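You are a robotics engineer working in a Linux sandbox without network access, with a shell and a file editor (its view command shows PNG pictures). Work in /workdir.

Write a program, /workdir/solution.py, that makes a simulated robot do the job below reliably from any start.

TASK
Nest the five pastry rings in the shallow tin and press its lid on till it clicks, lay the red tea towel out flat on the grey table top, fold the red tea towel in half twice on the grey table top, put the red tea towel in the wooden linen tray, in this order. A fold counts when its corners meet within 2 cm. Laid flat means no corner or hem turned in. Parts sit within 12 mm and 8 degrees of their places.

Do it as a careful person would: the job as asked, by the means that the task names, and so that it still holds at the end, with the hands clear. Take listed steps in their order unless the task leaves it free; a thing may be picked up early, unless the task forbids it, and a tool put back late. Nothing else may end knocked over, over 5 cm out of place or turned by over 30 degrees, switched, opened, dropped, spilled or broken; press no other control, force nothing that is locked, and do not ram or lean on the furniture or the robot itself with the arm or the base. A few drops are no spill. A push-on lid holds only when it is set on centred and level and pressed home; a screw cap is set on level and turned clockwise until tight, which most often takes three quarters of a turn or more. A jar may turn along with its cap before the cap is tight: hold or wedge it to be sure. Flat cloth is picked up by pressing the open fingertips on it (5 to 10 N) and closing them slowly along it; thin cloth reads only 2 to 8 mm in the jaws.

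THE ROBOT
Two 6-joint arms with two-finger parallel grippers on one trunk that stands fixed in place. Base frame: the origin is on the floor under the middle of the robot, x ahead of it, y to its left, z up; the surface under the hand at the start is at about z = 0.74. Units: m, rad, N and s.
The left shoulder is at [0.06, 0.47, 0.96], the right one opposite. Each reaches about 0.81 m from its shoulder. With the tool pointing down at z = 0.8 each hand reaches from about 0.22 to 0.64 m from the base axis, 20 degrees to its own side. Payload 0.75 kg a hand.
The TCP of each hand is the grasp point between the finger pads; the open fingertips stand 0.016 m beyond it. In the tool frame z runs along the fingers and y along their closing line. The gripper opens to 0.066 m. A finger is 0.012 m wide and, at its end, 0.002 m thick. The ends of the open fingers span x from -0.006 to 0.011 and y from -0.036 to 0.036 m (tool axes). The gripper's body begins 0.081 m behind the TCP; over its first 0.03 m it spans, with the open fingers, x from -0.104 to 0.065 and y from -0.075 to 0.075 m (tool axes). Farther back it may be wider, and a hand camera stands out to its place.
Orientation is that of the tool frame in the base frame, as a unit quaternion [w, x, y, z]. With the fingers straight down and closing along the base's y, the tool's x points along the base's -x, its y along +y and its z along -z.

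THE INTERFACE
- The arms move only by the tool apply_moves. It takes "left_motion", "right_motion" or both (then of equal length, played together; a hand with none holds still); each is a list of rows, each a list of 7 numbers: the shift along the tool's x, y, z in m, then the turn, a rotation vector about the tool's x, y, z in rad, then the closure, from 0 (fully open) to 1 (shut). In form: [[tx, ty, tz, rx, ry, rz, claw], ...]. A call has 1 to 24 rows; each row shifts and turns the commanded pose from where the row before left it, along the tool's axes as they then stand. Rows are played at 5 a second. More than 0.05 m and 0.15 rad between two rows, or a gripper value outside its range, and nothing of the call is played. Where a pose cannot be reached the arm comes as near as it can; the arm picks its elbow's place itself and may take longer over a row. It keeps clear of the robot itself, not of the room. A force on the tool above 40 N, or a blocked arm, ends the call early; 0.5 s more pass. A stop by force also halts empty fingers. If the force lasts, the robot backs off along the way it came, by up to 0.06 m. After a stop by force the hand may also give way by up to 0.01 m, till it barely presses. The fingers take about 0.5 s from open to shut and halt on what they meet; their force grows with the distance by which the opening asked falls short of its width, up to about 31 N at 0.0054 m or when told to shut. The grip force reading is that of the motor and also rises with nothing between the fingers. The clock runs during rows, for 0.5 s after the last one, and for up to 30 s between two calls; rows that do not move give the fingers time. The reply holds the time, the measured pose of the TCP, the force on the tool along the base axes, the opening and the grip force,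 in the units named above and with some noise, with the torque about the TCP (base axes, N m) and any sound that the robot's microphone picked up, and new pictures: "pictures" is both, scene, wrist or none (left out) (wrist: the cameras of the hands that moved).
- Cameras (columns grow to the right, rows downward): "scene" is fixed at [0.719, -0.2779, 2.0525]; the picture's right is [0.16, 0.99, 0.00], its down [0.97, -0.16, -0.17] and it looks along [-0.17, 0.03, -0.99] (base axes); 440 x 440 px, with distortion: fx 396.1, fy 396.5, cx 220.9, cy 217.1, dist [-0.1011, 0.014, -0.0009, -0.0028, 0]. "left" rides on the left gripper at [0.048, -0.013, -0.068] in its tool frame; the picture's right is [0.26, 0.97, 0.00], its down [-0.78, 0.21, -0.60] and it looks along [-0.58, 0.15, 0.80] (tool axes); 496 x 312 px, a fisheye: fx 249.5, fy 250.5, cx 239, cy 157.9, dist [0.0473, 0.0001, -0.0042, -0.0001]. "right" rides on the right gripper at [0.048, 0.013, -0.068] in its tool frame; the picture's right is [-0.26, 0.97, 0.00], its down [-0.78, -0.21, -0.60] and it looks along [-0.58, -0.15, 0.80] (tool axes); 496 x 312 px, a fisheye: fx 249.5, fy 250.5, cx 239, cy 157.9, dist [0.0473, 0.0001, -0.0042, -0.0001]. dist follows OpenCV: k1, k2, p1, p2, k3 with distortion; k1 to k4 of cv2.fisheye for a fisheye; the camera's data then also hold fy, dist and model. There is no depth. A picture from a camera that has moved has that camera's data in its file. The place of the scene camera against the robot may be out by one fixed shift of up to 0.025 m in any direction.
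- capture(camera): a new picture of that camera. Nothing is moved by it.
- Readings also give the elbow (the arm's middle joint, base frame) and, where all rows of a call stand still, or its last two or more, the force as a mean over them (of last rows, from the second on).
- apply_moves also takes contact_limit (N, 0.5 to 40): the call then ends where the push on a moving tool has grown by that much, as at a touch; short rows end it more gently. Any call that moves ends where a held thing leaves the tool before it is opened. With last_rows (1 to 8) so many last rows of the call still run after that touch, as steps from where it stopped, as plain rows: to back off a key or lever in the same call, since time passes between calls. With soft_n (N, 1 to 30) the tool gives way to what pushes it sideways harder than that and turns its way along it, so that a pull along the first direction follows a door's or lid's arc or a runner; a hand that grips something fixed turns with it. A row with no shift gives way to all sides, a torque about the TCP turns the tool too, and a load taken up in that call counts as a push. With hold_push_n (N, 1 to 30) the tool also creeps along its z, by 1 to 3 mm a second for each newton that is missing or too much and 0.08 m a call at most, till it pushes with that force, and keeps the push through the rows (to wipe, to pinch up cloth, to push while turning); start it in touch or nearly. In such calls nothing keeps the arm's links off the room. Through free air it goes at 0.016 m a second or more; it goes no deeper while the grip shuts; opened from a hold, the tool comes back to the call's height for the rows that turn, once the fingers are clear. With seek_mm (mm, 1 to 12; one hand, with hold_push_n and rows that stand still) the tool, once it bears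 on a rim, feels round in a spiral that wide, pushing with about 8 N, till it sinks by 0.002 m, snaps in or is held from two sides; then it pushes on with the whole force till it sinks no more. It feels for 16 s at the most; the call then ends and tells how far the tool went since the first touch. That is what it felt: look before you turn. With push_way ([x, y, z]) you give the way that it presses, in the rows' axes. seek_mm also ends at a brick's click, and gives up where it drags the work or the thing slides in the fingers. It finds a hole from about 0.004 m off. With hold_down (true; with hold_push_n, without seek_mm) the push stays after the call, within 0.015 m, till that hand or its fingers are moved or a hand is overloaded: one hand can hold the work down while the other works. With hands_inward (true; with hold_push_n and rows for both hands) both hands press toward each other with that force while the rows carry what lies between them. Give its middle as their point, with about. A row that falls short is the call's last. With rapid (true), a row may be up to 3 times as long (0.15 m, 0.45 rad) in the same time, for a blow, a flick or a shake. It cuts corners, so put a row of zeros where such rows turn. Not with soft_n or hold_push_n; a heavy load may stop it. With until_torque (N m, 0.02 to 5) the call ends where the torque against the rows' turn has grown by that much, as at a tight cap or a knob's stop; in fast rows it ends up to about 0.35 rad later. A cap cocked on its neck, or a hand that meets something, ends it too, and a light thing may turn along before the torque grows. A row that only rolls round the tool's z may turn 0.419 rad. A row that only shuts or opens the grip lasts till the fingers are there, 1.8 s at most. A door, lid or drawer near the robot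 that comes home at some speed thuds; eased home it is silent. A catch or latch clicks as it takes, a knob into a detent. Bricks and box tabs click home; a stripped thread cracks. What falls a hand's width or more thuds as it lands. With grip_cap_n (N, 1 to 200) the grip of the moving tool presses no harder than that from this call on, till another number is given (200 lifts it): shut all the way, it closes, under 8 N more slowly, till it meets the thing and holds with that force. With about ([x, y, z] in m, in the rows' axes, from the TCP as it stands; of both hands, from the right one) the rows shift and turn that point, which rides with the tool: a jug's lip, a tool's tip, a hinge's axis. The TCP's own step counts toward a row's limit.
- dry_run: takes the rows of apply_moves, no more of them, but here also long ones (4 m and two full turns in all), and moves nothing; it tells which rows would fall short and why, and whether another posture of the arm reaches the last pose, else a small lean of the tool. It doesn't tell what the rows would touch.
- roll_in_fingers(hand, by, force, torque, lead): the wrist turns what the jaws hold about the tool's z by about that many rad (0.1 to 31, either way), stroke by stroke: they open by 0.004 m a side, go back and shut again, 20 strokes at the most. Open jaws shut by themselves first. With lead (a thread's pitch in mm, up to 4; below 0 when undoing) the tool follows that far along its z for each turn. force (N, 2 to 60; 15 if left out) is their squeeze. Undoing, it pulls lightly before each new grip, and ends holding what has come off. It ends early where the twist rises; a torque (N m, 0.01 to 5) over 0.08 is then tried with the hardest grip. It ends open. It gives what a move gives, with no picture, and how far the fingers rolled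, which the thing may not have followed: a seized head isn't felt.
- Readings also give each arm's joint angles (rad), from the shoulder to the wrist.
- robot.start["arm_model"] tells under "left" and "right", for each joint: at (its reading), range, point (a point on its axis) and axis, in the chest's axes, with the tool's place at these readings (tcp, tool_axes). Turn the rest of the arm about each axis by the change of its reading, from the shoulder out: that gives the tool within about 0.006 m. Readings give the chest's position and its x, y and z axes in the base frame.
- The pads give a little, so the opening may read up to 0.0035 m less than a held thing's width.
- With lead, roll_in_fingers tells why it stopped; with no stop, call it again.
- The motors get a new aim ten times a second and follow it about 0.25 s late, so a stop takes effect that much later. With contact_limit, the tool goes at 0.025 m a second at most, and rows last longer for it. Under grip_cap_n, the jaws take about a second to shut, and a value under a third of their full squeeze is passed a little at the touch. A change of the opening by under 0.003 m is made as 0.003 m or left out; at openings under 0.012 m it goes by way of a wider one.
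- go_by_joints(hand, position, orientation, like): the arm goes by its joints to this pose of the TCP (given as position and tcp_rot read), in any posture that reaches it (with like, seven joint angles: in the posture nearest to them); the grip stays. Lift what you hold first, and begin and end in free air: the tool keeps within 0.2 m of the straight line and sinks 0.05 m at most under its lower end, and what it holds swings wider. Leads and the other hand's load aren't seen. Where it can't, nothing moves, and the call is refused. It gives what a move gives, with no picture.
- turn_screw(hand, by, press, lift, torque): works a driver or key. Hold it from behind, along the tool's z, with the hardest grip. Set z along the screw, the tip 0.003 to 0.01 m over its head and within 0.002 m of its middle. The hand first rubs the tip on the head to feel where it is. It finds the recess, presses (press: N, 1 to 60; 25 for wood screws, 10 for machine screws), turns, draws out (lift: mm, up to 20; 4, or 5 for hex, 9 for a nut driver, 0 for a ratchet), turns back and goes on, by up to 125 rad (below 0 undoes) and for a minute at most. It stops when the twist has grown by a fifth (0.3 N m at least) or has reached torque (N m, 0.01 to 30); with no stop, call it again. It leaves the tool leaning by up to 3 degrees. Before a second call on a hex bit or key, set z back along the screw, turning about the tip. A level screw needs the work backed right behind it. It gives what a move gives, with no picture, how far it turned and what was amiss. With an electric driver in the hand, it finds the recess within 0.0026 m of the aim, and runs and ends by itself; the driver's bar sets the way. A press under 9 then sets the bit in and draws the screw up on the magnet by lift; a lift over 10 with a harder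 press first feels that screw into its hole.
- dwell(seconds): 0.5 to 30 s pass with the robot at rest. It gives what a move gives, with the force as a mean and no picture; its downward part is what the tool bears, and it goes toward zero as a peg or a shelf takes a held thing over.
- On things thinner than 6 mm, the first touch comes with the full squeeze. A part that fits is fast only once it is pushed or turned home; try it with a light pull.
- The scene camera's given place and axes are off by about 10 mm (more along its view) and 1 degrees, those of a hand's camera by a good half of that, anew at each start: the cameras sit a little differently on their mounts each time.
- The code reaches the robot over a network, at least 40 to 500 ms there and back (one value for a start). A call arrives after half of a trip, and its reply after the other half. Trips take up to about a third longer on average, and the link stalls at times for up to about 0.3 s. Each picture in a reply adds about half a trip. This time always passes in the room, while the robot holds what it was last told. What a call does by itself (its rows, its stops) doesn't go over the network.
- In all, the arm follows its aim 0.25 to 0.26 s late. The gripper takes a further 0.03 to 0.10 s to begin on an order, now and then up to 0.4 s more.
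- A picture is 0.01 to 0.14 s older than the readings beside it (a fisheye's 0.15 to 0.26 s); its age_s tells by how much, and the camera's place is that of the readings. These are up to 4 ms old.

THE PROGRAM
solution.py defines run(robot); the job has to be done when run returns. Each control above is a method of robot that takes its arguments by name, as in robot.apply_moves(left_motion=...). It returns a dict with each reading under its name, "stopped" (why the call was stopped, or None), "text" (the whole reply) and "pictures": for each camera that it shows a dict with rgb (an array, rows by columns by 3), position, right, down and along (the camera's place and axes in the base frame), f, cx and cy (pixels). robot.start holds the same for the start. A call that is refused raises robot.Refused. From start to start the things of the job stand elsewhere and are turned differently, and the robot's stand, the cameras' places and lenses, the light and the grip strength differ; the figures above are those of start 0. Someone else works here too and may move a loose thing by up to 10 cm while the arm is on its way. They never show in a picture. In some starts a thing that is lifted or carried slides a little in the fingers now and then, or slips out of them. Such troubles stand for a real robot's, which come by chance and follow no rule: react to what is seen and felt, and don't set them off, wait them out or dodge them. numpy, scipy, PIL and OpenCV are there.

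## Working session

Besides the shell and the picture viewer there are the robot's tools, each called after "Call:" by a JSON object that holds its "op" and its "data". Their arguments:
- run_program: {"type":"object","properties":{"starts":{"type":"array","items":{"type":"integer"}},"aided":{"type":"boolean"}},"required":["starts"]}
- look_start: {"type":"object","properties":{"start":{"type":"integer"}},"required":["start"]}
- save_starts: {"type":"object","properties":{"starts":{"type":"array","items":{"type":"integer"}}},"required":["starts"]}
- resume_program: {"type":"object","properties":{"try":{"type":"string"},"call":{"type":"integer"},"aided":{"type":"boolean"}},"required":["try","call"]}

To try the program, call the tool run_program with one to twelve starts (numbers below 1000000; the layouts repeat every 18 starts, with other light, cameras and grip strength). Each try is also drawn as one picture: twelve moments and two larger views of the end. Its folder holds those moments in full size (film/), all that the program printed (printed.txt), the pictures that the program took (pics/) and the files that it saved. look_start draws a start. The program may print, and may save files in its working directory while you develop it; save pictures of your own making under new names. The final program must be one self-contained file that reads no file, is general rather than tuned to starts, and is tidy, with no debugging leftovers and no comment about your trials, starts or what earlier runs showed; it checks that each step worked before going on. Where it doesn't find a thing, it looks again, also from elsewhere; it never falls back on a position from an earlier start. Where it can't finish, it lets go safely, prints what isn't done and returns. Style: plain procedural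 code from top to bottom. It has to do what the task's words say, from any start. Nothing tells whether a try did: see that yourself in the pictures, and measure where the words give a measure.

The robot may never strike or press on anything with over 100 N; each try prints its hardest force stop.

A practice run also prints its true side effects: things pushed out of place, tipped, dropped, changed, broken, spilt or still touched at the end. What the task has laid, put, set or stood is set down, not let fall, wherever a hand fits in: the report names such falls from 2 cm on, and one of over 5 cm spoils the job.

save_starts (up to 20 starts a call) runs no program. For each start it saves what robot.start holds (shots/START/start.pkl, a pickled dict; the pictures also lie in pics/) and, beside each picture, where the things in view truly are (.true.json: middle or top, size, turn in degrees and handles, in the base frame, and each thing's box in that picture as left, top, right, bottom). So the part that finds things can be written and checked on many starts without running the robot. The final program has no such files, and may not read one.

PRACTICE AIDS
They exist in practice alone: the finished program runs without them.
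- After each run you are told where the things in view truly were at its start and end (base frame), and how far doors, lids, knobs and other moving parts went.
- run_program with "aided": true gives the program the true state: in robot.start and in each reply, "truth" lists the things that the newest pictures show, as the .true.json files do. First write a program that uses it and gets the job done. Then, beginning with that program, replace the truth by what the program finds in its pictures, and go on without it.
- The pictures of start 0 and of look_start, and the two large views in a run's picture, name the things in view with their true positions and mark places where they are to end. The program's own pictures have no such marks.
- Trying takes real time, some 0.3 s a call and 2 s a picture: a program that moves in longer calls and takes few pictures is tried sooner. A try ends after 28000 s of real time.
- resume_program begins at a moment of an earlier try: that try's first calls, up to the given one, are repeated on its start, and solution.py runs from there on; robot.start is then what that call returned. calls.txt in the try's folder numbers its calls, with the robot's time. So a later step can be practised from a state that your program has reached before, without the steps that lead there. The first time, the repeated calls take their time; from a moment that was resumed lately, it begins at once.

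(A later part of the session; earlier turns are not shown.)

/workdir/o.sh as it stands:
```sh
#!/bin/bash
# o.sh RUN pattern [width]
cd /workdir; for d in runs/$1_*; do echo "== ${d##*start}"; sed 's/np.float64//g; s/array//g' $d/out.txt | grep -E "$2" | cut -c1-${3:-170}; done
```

```bash
cd /workdir; cat pc.py pt.py
```

```text
import sys,glob,pickle
from lib import *
from viz import *
# pc.py cols size 'tag:hand:corner,..' RUN... : rectified crops round a true corner, with the true corners marked
cols=int(sys.argv[1]); size=float(sys.argv[2]); ims=[]; step=size*2/330
for r in sys.argv[4:]:
  for d in sorted(glob.glob('runs/%s*'%r)):
    st=pickle.load(open(d+'/state.pkl','rb')); P=st['pics']
    for t in sys.argv[3].split(','):
        tag,hand,k=t.split(':'); m=[p for p in P if p.get('tag')==tag and p['hand'].startswith(hand)]
        if not m: ims.append(np.zeros((330,330,3),np.uint8)); continue
        v=m[-1]; pr=min(st['pairs'],key=lambda q:abs(q[1]-v['clock'])); c=pr[2]; o=c['ABCD'.index(k)]; mid=o+0.55*size*unit(at_height(c.mean(0)-o,0)+1e-9)*(norm(c.mean(0)-o)>0.05)
        G=plane(mid-size,mid+size-1e-9,0.745,step)[:330,:330]; im=np.ascontiguousarray(sample(v['rgb'],project(v,G))[::-1,::-1,::-1])
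        for n,q in zip('ABCD',c):
            q=on_plane(v,project(v,q),0.745); px=tuple(int(x) for x in (329-((q[:2]-G[0,0,:2])/step))[::-1])
            cv2.circle(im,px,2,(255,255,0),-1); cv2.putText(im,n,(px[0]+3,px[1]-3),0,0.4,(255,255,0),1)
        ims.append(text(im,'%s %s'%(d[5:].replace('_start','/'),t)))
grid(ims,cols)
import sys,glob,pickle
from viz import *
# pt.py cols scale 'tag[:hand],tag..' RUN...   (turned upright, last of each tag and hand)
cols=int(sys.argv[1]); sc=float(sys.argv[2]); ims=[]
for r in sys.argv[4:]:
  for d in sorted(glob.glob('runs/%s*'%r)):
    P=pickle.load(open(d+'/state.pkl','rb'))['pics']
    for t in sys.argv[3].split(','):
        tag,_,hand=t.partition(':'); m=[p for p in P if p.get('tag')==tag and p['hand'].startswith(hand)]
        im=m[-1]['rgb'][:312,:,::-1] if m else np.zeros((312,496,3),np.uint8)
        ims.append(text(cv2.resize(np.ascontiguousarray(im[::-1,::-1]),None,fx=sc,fy=sc,interpolation=cv2.INTER_AREA if sc<1 else cv2.INTER_CUBIC),'%s %s'%(d[5:].replace('_start','/'),t)))
grid(ims,cols)
```

```bash
cd /workdir; python3 pc.py 4 0.1 'over 1:l:D,over 1:r:C,fold 1:l:D,fold 1:r:C' 117_start37 117_start40 117_start43 117_start47
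```

```text
(no output)
```

View /workdir/v/a.png

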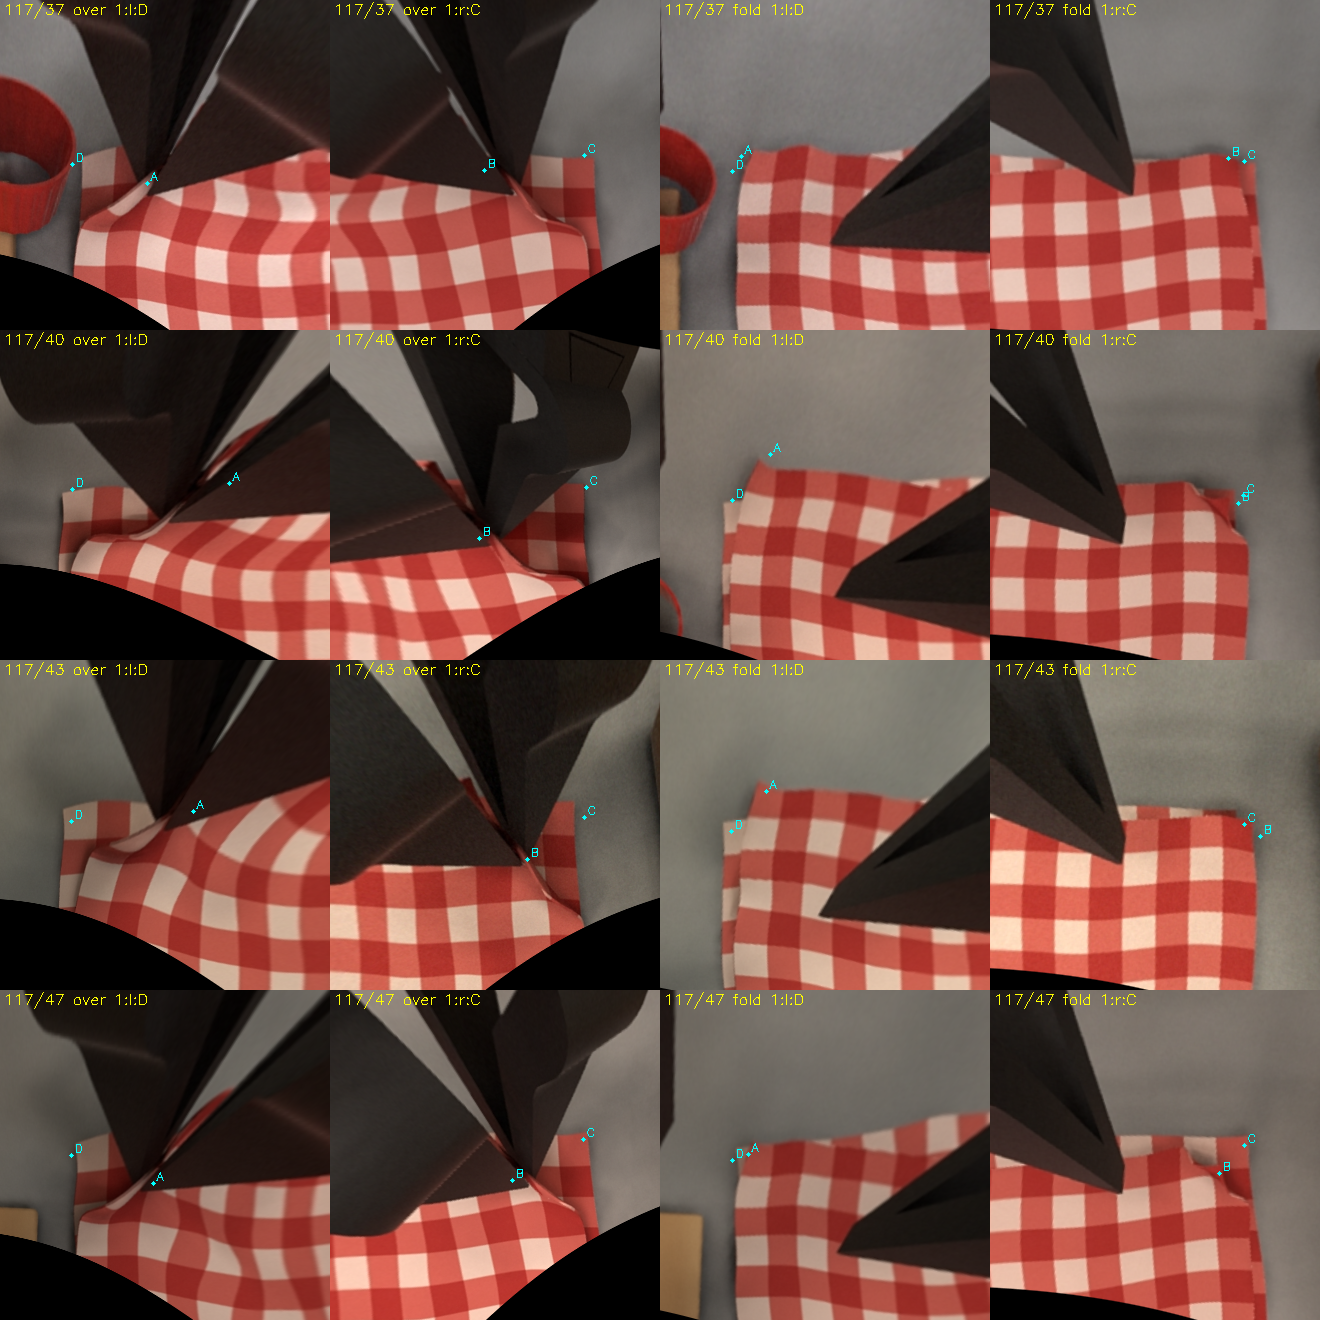

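```bash
cd /workdir; python3 pc.py 4 0.05 'fold 1:r:C' 117_start37 117_start40 117_start41 117_start42 117_start43 117_start44 117_start47 117_start48; cp v/a.png v/b.png; ./o.sh 117 'grip 1 A|scraped 1|^.{0,10}over A|pressed A|released 1|FOLD1' 130
```

```text
== 37
[148.7] grip 1 A-D [-506, -1, -1] B-C [-510, 5, 2] C [758, -288, 744] D [751, 65, 742] top 0.748 open 1.0 spread 622
[171.3] scraped 1 A-D [-477, -36, 33] B-C [-476, 38, 36] C [753, -286, 743] D [750, 65, 741] top 0.787 open 0.97 spread 575
[171.3] MARK scraped 1 171.3
[183.8] over A-D [-33, -30, 28] B-C [-29, 40, 38] C [545, -299, 743] D [535, 51, 741] top 0.787 open 0.51 spread 350
[188.2] released 1 A-D [2, -6, 11] B-C [-9, 21, 10] C [545, -298, 745] D [535, 53, 741] top 0.76 open 0.51 spread 351
[198.9] pressed A-D [3, -4, 9] B-C [-2, 9, 0] C [548, -297, 741] D [534, 51, 741] top 0.76 open 0.51 spread 348
[198.9] STACK pressed A,B,C from D [[3, -4, 9], [12, -339, 0], [14, -348, 0]] tips [6, -339, 0] spread 348
[200.6] FOLD1 A-D [2, -4, 11] B-C [1, 10, 2] C [546, -298, 744] D [533, 54, 741] top 0.76 open 0.52 spread 352
[258.5] over A-D [-3, -31, 26] B-C [11, 1, 2] C [344, -221, 744] D [355, -174, 765] top 0.791 open 0.26 spread 53
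[272.6] pressed A-D [-18, -30, -17] B-C [10, 0, 1] C [344, -222, 740] D [340, -187, 758] top 0.775 open 0.27 spread 41
[272.6] STACK pressed A,B,C from D [[10, 0, 1], [-22, 5, 1], [-4, 35, 18]] tips [0, 7, 3] spread 41
== 40
[152.3] grip 1 A-D [-508, 14, -3] B-C [-509, 24, 10] C [733, -313, 741] D [736, 40, 744] top 0.751 open 1.0 spread 624
[166.6] grip 1 A-D [-488, 14, -3] B-C [-490, 24, 10] C [733, -313, 741] D [736, 40, 744] top 0.758 open 0.98 spread 608
[193.5] scraped 1 A-D [-465, -22, 24] B-C [-458, 49, 41] C [733, -313, 741] D [736, 40, 744] top 0.788 open 0.95 spread 569
[193.5] MARK scraped 1 193.5
[206.6] over A-D [-26, -40, 35] B-C [-29, 21, 43] C [539, -314, 741] D [535, 37, 744] top 0.796 open 0.5 spread 351
[211.2] released 1 A-D [18, -20, 12] B-C [-11, 8, 20] C [539, -314, 741] D [535, 38, 741] top 0.761 open 0.51 spread 352
[224.8] pressed A-D [18, -20, 12] B-C [-12, 11, 2] C [540, -313, 740] D [535, 37, 741] top 0.758 open 0.51 spread 350
[224.8] STACK pressed A,B,C from D [[18, -20, 12], [-7, -339, 1], [5, -350, -1]] tips [-4, -342, -5] spread 350
[226.6] FOLD1 A-D [19, -20, 12] B-C [-6, 5, 11] C [538, -315, 741] D [534, 39, 741] top 0.758 open 0.51 spread 354
[316.5] over A-D [5, -36, 3] B-C [3, 7, 11] C [376, -249, 741] D [387, -189, 781] top 0.804 open 0.23 spread 73
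[335.4] pressed A-D [1, -26, -9] B-C [-5, -4, 1] C [375, -248, 740] D [331, -220, 750] top 0.788 open 0.25 spread 53
[335.4] STACK pressed A,B,C from D [[-5, -4, 1], [-43, 2, 1], [-44, 28, 10]] tips [-2, 10, -1] spread 53
== 41
[149.6] grip 1 A-D [-510, -9, -3] B-C [-508, -7, 3] C [759, -268, 745] D [751, 81, 744] top 0.749 open 1.0 spread 620
[174.2] scraped 1 A-D [-477, -40, 23] B-C [-477, 23, 35] C [757, -268, 745] D [749, 82, 746] top 0.783 open 0.97 spread 576
[174.2] MARK scraped 1 174.2
[187.4] over A-D [-31, -29, 24] B-C [-32, 30, 39] C [561, -265, 745] D [545, 84, 744] top 0.786 open 0.51 spread 349
[192.0] released 1 A-D [-1, -6, 14] B-C [-15, 16, 9] C [560, -265, 746] D [546, 85, 741] top 0.759 open 0.52 spread 350
[204.9] pressed A-D [0, -1, 5] B-C [-14, 13, 3] C [559, -266, 740] D [548, 82, 740] top 0.759 open 0.52 spread 348
[204.9] STACK pressed A,B,C from D [[0, -1, 5], [-3, -335, 3], [11, -348, 0]] tips [5, -343, 1] spread 348
[206.7] FOLD1 A-D [1, -3, 9] B-C [-10, 10, 5] C [558, -267, 745] D [545, 86, 741] top 0.759 open 0.52 spread 353
[268.3] over A-D [-5, -28, 23] B-C [10, 12, 5] C [350, -229, 745] D [361, -176, 767] top 0.79 open 0.26 spread 58
[284.9] pressed A-D [-12, -10, -1] B-C [9, 3, 0] C [349, -229, 741] D [334, -209, 741] top 0.778 open 0.28 spread 37
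[284.9] STACK pressed A,B,C from D [[9, 3, 0], [-27, 10, -1], [-15, 20, 0]] tips [0, 16, 2] spread 37
== 42
[146.3] grip 1 A-D [-505, 15, -5] B-C [-509, 25, 2] C [754, -314, 745] D [758, 38, 746] top 0.748 open 1.0 spread 621
[172.1] scraped 1 A-D [-475, -15, 17] B-C [-469, 55, 38] C [749, -314, 745] D [758, 37, 747] top 0.79 open 0.97 spread 575
[172.1] MARK scraped 1 172.1
[185.3] over A-D [-31, -30, 21] B-C [-24, 28, 34] C [541, -320, 745] D [540, 30, 746] top 0.787 open 0.51 spread 350
[190.9] released 1 A-D [4, -11, 14] B-C [-9, 16, 13] C [541, -320, 746] D [540, 31, 741] top 0.759 open 0.51 spread 351
[203.3] pressed A-D [4, -9, 12] B-C [5, 3, 1] C [543, -320, 741] D [543, 30, 740] top 0.76 open 0.52 spread 350
[203.3] STACK pressed A,B,C from D [[4, -9, 12], [5, -347, 2], [0, -350, 1]] tips [-7, -341, 7] spread 350
[205.0] FOLD1 A-D [5, -8, 12] B-C [2, 4, 2] C [541, -320, 746] D [540, 32, 741] top 0.759 open 0.51 spread 352
[263.8] over A-D [-135, -131, 34] B-C [4, 4, 4] C [367, -246, 744] D [512, -90, 750] top 0.792 open 0.29 spread 213
[279.2] pressed A-D [-160, -147, -6] B-C [4, 0, 1] C [366, -246, 741] D [514, -89, 748] top 0.777 open 0.3 spread 217
[279.2] STACK pressed A,B,C from D [[4, 0, 1], [-12, 10, 1], [148, 157, 7]] tips [7, 15, 6] spread 217
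== 43
[146.7] grip 1 A-D [-510, 22, 0] B-C [-506, 27, 7] C [747, -333, 743] D [752, 17, 741] top 0.75 open 1.0 spread 627
[172.5] scraped 1 A-D [-475, -15, 32] B-C [-467, 50, 40] C [741, -330, 743] D [748, 20, 741] top 0.786 open 0.97 spread 576
[172.5] MARK scraped 1 172.5
[186.3] over A-D [-30, -40, 31] B-C [-38, 23, 36] C [539, -350, 743] D [542, 0, 741] top 0.791 open 0.51 spread 350
[191.1] released 1 A-D [12, -29, 17] B-C [-18, 4, 12] C [539, -350, 743] D [542, 1, 741] top 0.759 open 0.52 spread 351
[202.1] pressed A-D [17, -19, 6] B-C [-5, -10, 2] C [541, -350, 740] D [541, 4, 741] top 0.759 open 0.52 spread 364
[202.1] STACK pressed A,B,C from D [[17, -19, 6], [-5, -364, 1], [0, -354, -1]] tips [-10, -347, 5] spread 364
[204.0] FOLD1 A-D [17, -19, 8] B-C [-8, -9, 4] C [542, -346, 744] D [537, 8, 741] top 0.758 open 0.52 spread 363
== 44
[237.5] grip 1 A-D [-510, 14, 0] B-C [-508, 19, -4] C [743, -288, 745] D [747, 63, 741] top 0.753 open 1.0 spread 624
[265.0] scraped 1 A-D [-475, -19, 30] B-C [-474, 48, 25] C [740, -287, 745] D [744, 64, 741] top 0.791 open 0.97 spread 577
[265.0] MARK scraped 1 265.0
[281.3] over A-D [-32, -31, 29] B-C [-35, 33, 23] C [543, -288, 744] D [532, 63, 741] top 0.785 open 0.5 spread 351
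[288.0] released 1 A-D [5, -9, 11] B-C [-30, 28, 7] C [543, -288, 745] D [532, 63, 741] top 0.761 open 0.5 spread 351
[302.1] pressed A-D [5, -9, 11] B-C [-29, 28, 12] C [542, -289, 740] D [533, 63, 740] top 0.761 open 0.5 spread 352
[302.1] STACK pressed A,B,C from D [[5, -9, 11], [-20, -324, 12], [9, -352, 0]] tips [2, -346, 2] spread 352
[304.5] FOLD1 A-D [4, -9, 11] B-C [-29, 29, 8] C [542, -289, 744] D [532, 65, 741] top 0.761 open 0.51 spread 354
== 46
== 47
[146.7] grip 1 A-D [-485, -33, -1] B-C [-506, -29, 3] C [760, -293, 746] D [718, 57, 742] top 0.762 open 0.99 spread 615
[175.3] scraped 1 A-D [-455, -62, 27] B-C [-479, 3, 29] C [758, -293, 746] D [719, 57, 742] top 0.782 open 0.95 spread 572
[175.3] MARK scraped 1 175.3
[188.7] over A-D [-35, -31, 24] B-C [-34, 28, 34] C [557, -307, 746] D [540, 41, 741] top 0.782 open 0.51 spread 348
[193.8] released 1 A-D [-7, -9, 16] B-C [-19, 17, 9] C [557, -307, 746] D [540, 42, 741] top 0.76 open 0.51 spread 349
[205.8] pressed A-D [-5, -7, 10] B-C [-19, 16, 12] C [561, -307, 741] D [541, 41, 741] top 0.759 open 0.52 spread 349
[205.8] STACK pressed A,B,C from D [[-5, -7, 10], [1, -332, 12], [20, -348, 0]] tips [12, -341, 0] spread 349
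[207.6] FOLD1 A-D [-5, -7, 12] B-C [-18, 16, 8] C [559, -307, 747] D [539, 44, 741] top 0.759 open 0.52 spread 352
[265.6] over A-D [-12, -38, 22] B-C [15, 20, 9] C [324, -239, 746] D [346, -174, 771] top 0.793 open 0.26 spread 73
[281.1] pressed A-D [-2, -9, -26] B-C [19, 20, -3] C [304, -249, 746] D [299, -224, 767] top 0.78 open 0.27 spread 34
[281.1] STACK pressed A,B,C from D [[19, 20, -3], [-7, 16, -5], [-5, 25, 21]] tips [26, 34, 0] spread 34
== 48
[155.4] grip 1 A-D [-513, 2, 0] B-C [-503, 11, 7] C [752, -321, 745] D [752, 31, 741] top 0.752 open 1.0 spread 623
[182.2] scraped 1 A-D [-475, -37, 38] B-C [-468, 30, 37] C [746, -315, 745] D [744, 35, 741] top 0.791 open 0.97 spread 572
[182.2] MARK scraped 1 182.2
[196.9] over A-D [-23, -36, 41] B-C [-27, 18, 37] C [555, -302, 745] D [539, 48, 741] top 0.798 open 0.5 spread 350
[202.2] released 1 A-D [11, -19, 15] B-C [-16, 10, 14] C [556, -302, 745] D [539, 49, 741] top 0.759 open 0.51 spread 351
[214.6] pressed A-D [12, -14, 11] B-C [-16, 5, 8] C [557, -301, 740] D [540, 47, 740] top 0.759 open 0.5 spread 348
[214.6] STACK pressed A,B,C from D [[12, -14, 11], [1, -343, 8], [17, -348, 0]] tips [8, -342, -1] spread 348
[216.6] FOLD1 A-D [12, -15, 11] B-C [-12, 4, 10] C [556, -302, 745] D [537, 51, 741] top 0.759 open 0.51 spread 354
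== 49
[269.7] grip 1 A-D [-513, 16, 0] B-C [-504, 26, 10] C [736, -315, 741] D [744, 38, 741] top 0.751 open 1.0 spread 625
[282.8] grip 1 A-D [-495, 20, 0] B-C [-493, 33, 10] C [736, -315, 741] D [744, 38, 741] top 0.756 open 0.98 spread 613
[312.6] scraped 1 A-D [-472, -7, 21] B-C [-460, 57, 35] C [736, -315, 741] D [745, 38, 741] top 0.782 open 0.96 spread 578
[312.6] MARK scraped 1 312.6
[326.1] over A-D [-25, -21, 26] B-C [-25, 35, 38] C [554, -301, 741] D [552, 51, 741] top 0.786 open 0.51 spread 352
[330.8] released 1 A-D [12, -2, 8] B-C [2, 23, 14] C [554, -301, 741] D [552, 52, 741] top 0.76 open 0.51 spread 353
```

View /workdir/v/b.png

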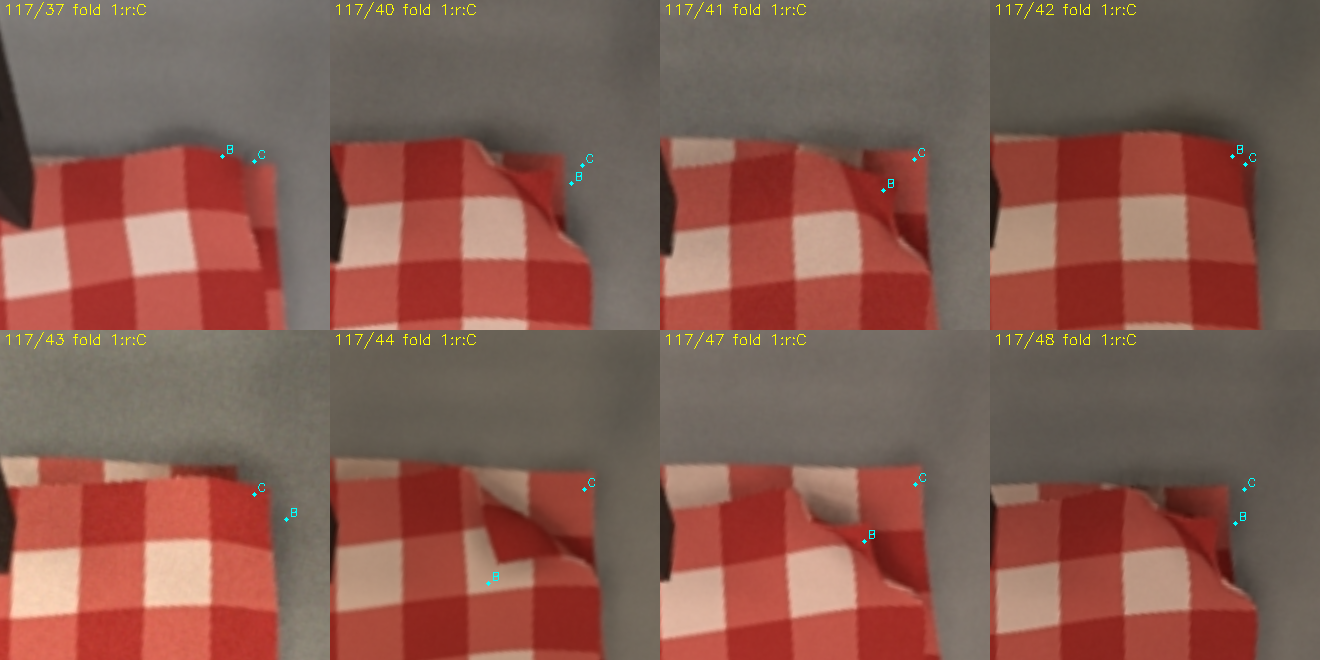

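```bash
cd /workdir; ./o.sh 102 'FOLD1|turned A|depth grip 2|tails|STACK' 150; python3 pc.py 5 0.055 'fold 2:r:D' 102_ ; cp v/a.png v/b.png
```

```text
== 36
[218.0] FOLD1 A-D [3, 11, -2] B-C [12, 8, 12] C [405, -382, 743] D [298, -70, 743] top 0.777 open 0.5 spread 339
[236.6] turned A-D [-9, 5, -1] B-C [-27, 93, 12] C [591, -315, 741] D [243, -282, 742] top 0.775 open 0.52 spread 359
== 37
[188.4] FOLD1 A-D [-9, -4, -1] B-C [-9, 19, 7] C [333, -321, 741] D [314, 31, 742] top 0.76 open 0.5 spread 353
[206.8] turned A-D [6, -12, -2] B-C [-18, -10, 7] C [585, -194, 741] D [236, -238, 743] top 0.758 open 0.51 spread 352
[237.5] depth grip 2 {'left': 46, 'right': 47}
[237.5] tails [ -7. -10.  17.] [ 2. 13.  1.]
[249.1] STACK over A,B,C from D [[5, -9, -2], [33, 23, 39], [25, 47, 25]] tips [32, 36, 24] spread 65
[253.1] STACK released A,B,C from D [[5, -11, -2], [1, 15, 16], [-2, 31, 16]] tips [20, -2, 91] spread 46
[264.4] STACK pressed A,B,C from D [[7, -15, 2], [-5, 7, 5], [-2, 29, 17]] tips [12, 9, 4] spread 47
[269.1] STACK FOLD2 A,B,C from D [[6, -15, -2], [-4, 8, 10], [-3, 29, 12]] tips [11, 19, 94] spread 47
[293.2] STACK spun A,B,C from D [[-14, -8, -2], [7, 5, 10], [26, 5, 13]] tips [87, -121, 41] spread 45
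[334.1] STACK gripped A,B,C from D [[-14, -8, -1], [7, 5, 10], [26, 5, 12]] tips [155, -89, 27] spread 44
[343.7] STACK TRAY A,B,C from D [[-15, -9, -2], [11, -19, 9], [29, -28, 8]] tips [142, -145, 86] spread 49
== 38
== 41
[199.8] FOLD1 A-D [6, -4, 2] B-C [3, 21, 9] C [311, -288, 741] D [296, 64, 741] top 0.759 open 0.52 spread 352
[216.8] turned A-D [3, 6, 2] B-C [-21, 2, 9] C [574, -185, 741] D [226, -222, 741] top 0.759 open 0.51 spread 350
[246.7] depth grip 2 {'left': 44, 'right': 48}
[246.7] tails [-9. -2. 13.] [-2.  5. -1.]
[259.1] STACK over A,B,C from D [[2, 6, 2], [22, 32, 38], [21, 48, 29]] tips [26, 42, 29] spread 60
[263.7] STACK released A,B,C from D [[-1, 5, 1], [-1, 29, 17], [1, 31, 25]] tips [9, 14, 98] spread 40
[277.0] STACK pressed A,B,C from D [[-2, 5, 1], [-17, 15, 1], [-16, 12, 2]] tips [0, 20, 3] spread 23
[282.0] STACK FOLD2 A,B,C from D [[-2, 5, 1], [-15, 14, 0], [-13, 13, 14]] tips [-2, 35, 94] spread 23
[301.5] STACK spun A,B,C from D [[5, 3, 1], [11, 18, 0], [10, 13, 14]] tips [94, -115, 42] spread 22
[344.5] STACK gripped A,B,C from D [[3, 7, 1], [8, 22, 0], [6, 15, 12]] tips [157, -65, 25] spread 23
[353.1] STACK TRAY A,B,C from D [[3, -1, 2], [8, 11, 1], [7, 0, 12]] tips [143, -102, 92] spread 16
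== 42
[192.9] FOLD1 A-D [-7, -9, -3] B-C [-7, 12, 0] C [334, -351, 741] D [293, 0, 744] top 0.76 open 0.51 spread 353
[211.5] turned A-D [10, -9, -3] B-C [-10, -10, 0] C [586, -200, 741] D [237, -246, 744] top 0.759 open 0.51 spread 352
[243.0] depth grip 2 {'left': 48, 'right': 43}
[243.0] tails [-4. -0. -5.] [ 5. 12. -7.]
[254.8] STACK over A,B,C from D [[8, -9, -3], [23, 34, 21], [11, 45, 19]] tips [24, 34, 24] spread 58
[260.0] STACK released A,B,C from D [[9, -12, -3], [14, 30, 2], [1, 27, 20]] tips [13, -7, 91] spread 46
[269.4] STACK pressed A,B,C from D [[8, -15, 3], [7, 21, 4], [-5, 4, 3]] tips [12, 8, 8] spread 36
[274.0] STACK FOLD2 A,B,C from D [[8, -15, 0], [7, 23, 7], [-2, 12, 22]] tips [11, 19, 95] spread 39
[295.0] STACK spun A,B,C from D [[-17, -1, 0], [17, -17, 6], [10, -5, 23]] tips [19, -153, 46] spread 38
[337.1] STACK gripped A,B,C from D [[-18, -2, 0], [18, -18, 7], [10, -7, 23]] tips [102, -149, 28] spread 40
[347.0] STACK TRAY A,B,C from D [[-18, -1, -1], [15, -20, 12], [9, -19, 20]] tips [101, -163, 85] spread 40
== 44
[222.4] FOLD1 A-D [-3, 5, 0] B-C [-4, 24, 8] C [311, -281, 741] D [305, 72, 741] top 0.759 open 0.52 spread 358
[243.2] turned A-D [-5, -3, 0] B-C [-24, -6, 8] C [579, -186, 741] D [231, -239, 741] top 0.759 open 0.52 spread 357
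[277.3] depth grip 2 {'left': 47, 'right': 48}
[277.3] tails [-12.  -8.  18.] [-4.  4. -1.]
[293.1] STACK over A,B,C from D [[-5, -4, 0], [15, 22, 38], [11, 43, 25]] tips [20, 39, 26] spread 56
[298.8] STACK released A,B,C from D [[-5, -4, 0], [5, 20, 17], [-13, 35, 19]] tips [8, 6, 94] spread 44
[312.3] STACK pressed A,B,C from D [[-6, -4, 1], [3, 16, 8], [-21, 27, 1]] tips [1, 14, 3] spread 34
[317.6] STACK FOLD2 A,B,C from D [[-7, -3, 0], [2, 18, 9], [-22, 28, 5]] tips [2, 26, 95] spread 36
[339.2] STACK spun A,B,C from D [[-1, 8, 0], [15, -8, 11], [35, 11, 10]] tips [20, -135, 47] spread 38
[389.9] STACK gripped A,B,C from D [[-2, 8, 0], [17, -6, 12], [34, 16, 11]] tips [110, -132, 25] spread 39
[399.9] STACK TRAY A,B,C from D [[-5, 3, 1], [25, 24, 12], [33, 24, 20]] tips [120, -139, 88] spread 47
== 45
[278.4] FOLD1 A-D [-1, -8, -1] B-C [0, 27, 6] C [366, -385, 741] D [291, -46, 742] top 0.768 open 0.5 spread 347
[298.0] turned A-D [7, -3, -1] B-C [-30, 36, 1] C [581, -232, 741] D [235, -251, 742] top 0.769 open 0.5 spread 347
[329.9] depth grip 2 {'left': 45, 'right': 51}
[329.9] tails [ 5.  4. -8.] [ 2. -3. -1.]
[343.9] STACK over A,B,C from D [[3, -3, -1], [27, 47, 22], [26, 34, 24]] tips [29, 33, 25] spread 60
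[348.5] STACK released A,B,C from D [[3, -6, -1], [37, 40, 23], [44, 23, 23]] tips [11, 4, 93] spread 62
[358.8] STACK pressed A,B,C from D [[2, -8, 2], [38, 31, 15], [35, 2, 10]] tips [27, 23, 5] spread 55
[363.7] STACK FOLD2 A,B,C from D [[3, -9, -1], [-26, 28, 18], [46, 5, 19]] tips [26, 32, 94] spread 76
[388.5] STACK spun A,B,C from D [[-7, -5, -1], [20, 35, 13], [19, -46, 13]] tips [74, -112, 41] spread 81
[428.2] STACK gripped A,B,C from D [[-8, -6, -1], [19, 36, 11], [20, -42, 13]] tips [157, -77, 35] spread 78
[438.8] STACK TRAY A,B,C from D [[-8, -5, -1], [20, 36, 10], [20, -43, 13]] tips [158, -481, 105] spread 79
== 48
[245.1] FOLD1 A-D [-1, -13, 0] B-C [-11, 12, 8] C [338, -351, 741] D [311, 0, 741] top 0.761 open 0.5 spread 352
[266.0] turned A-D [13, -3, 0] B-C [-9, -10, 9] C [572, -211, 741] D [223, -250, 741] top 0.759 open 0.5 spread 351
[304.4] depth grip 2 {'left': 45, 'right': 49}
[304.4] tails [ -5. -10.  20.] [ 9. 11. -3.]
[317.9] STACK over A,B,C from D [[14, -8, 0], [20, 22, 42], [21, 55, 33]] tips [28, 37, 28] spread 71
[323.4] STACK released A,B,C from D [[16, -15, 0], [0, 9, 21], [-4, 23, 20]] tips [17, 0, 93] spread 47
[336.7] STACK pressed A,B,C from D [[19, -21, 1], [-13, -10, 1], [-4, 21, 19]] tips [5, 9, 2] spread 51
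[341.8] STACK FOLD2 A,B,C from D [[19, -21, 0], [-11, -6, 7], [-5, 21, 17]] tips [8, 22, 97] spread 51
[367.4] STACK spun A,B,C from D [[-20, -20, 0], [-7, 11, 7], [17, 6, 11]] tips [68, -119, 43] spread 47
[410.0] STACK gripped A,B,C from D [[-19, -20, 0], [-4, 11, 8], [19, 7, 9]] tips [137, -83, 27] spread 47
[420.4] STACK TRAY A,B,C from D [[-23, -11, 0], [3, 7, 9], [17, -11, 11]] tips [130, -113, 96] spread 41
```

View /workdir/v/b.png

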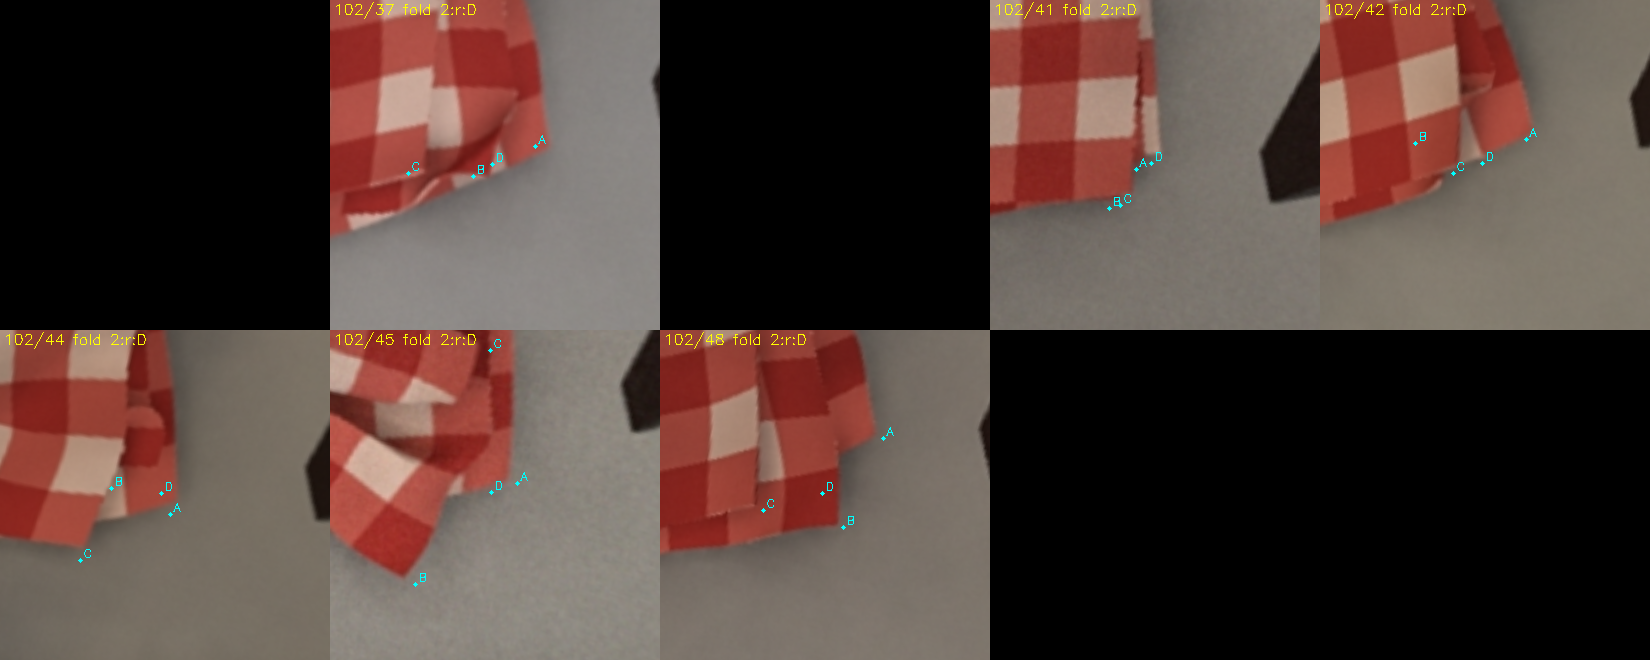

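```bash
cd /workdir; python3 pt.py 4 0.8 'drawn in:l,drawn in:r,hover 1:l,hover 1:r,over 1:l,over 1:r,fold 1:l,fold 1:r' 117_start37 117_start43
```

```text
(no output)
```

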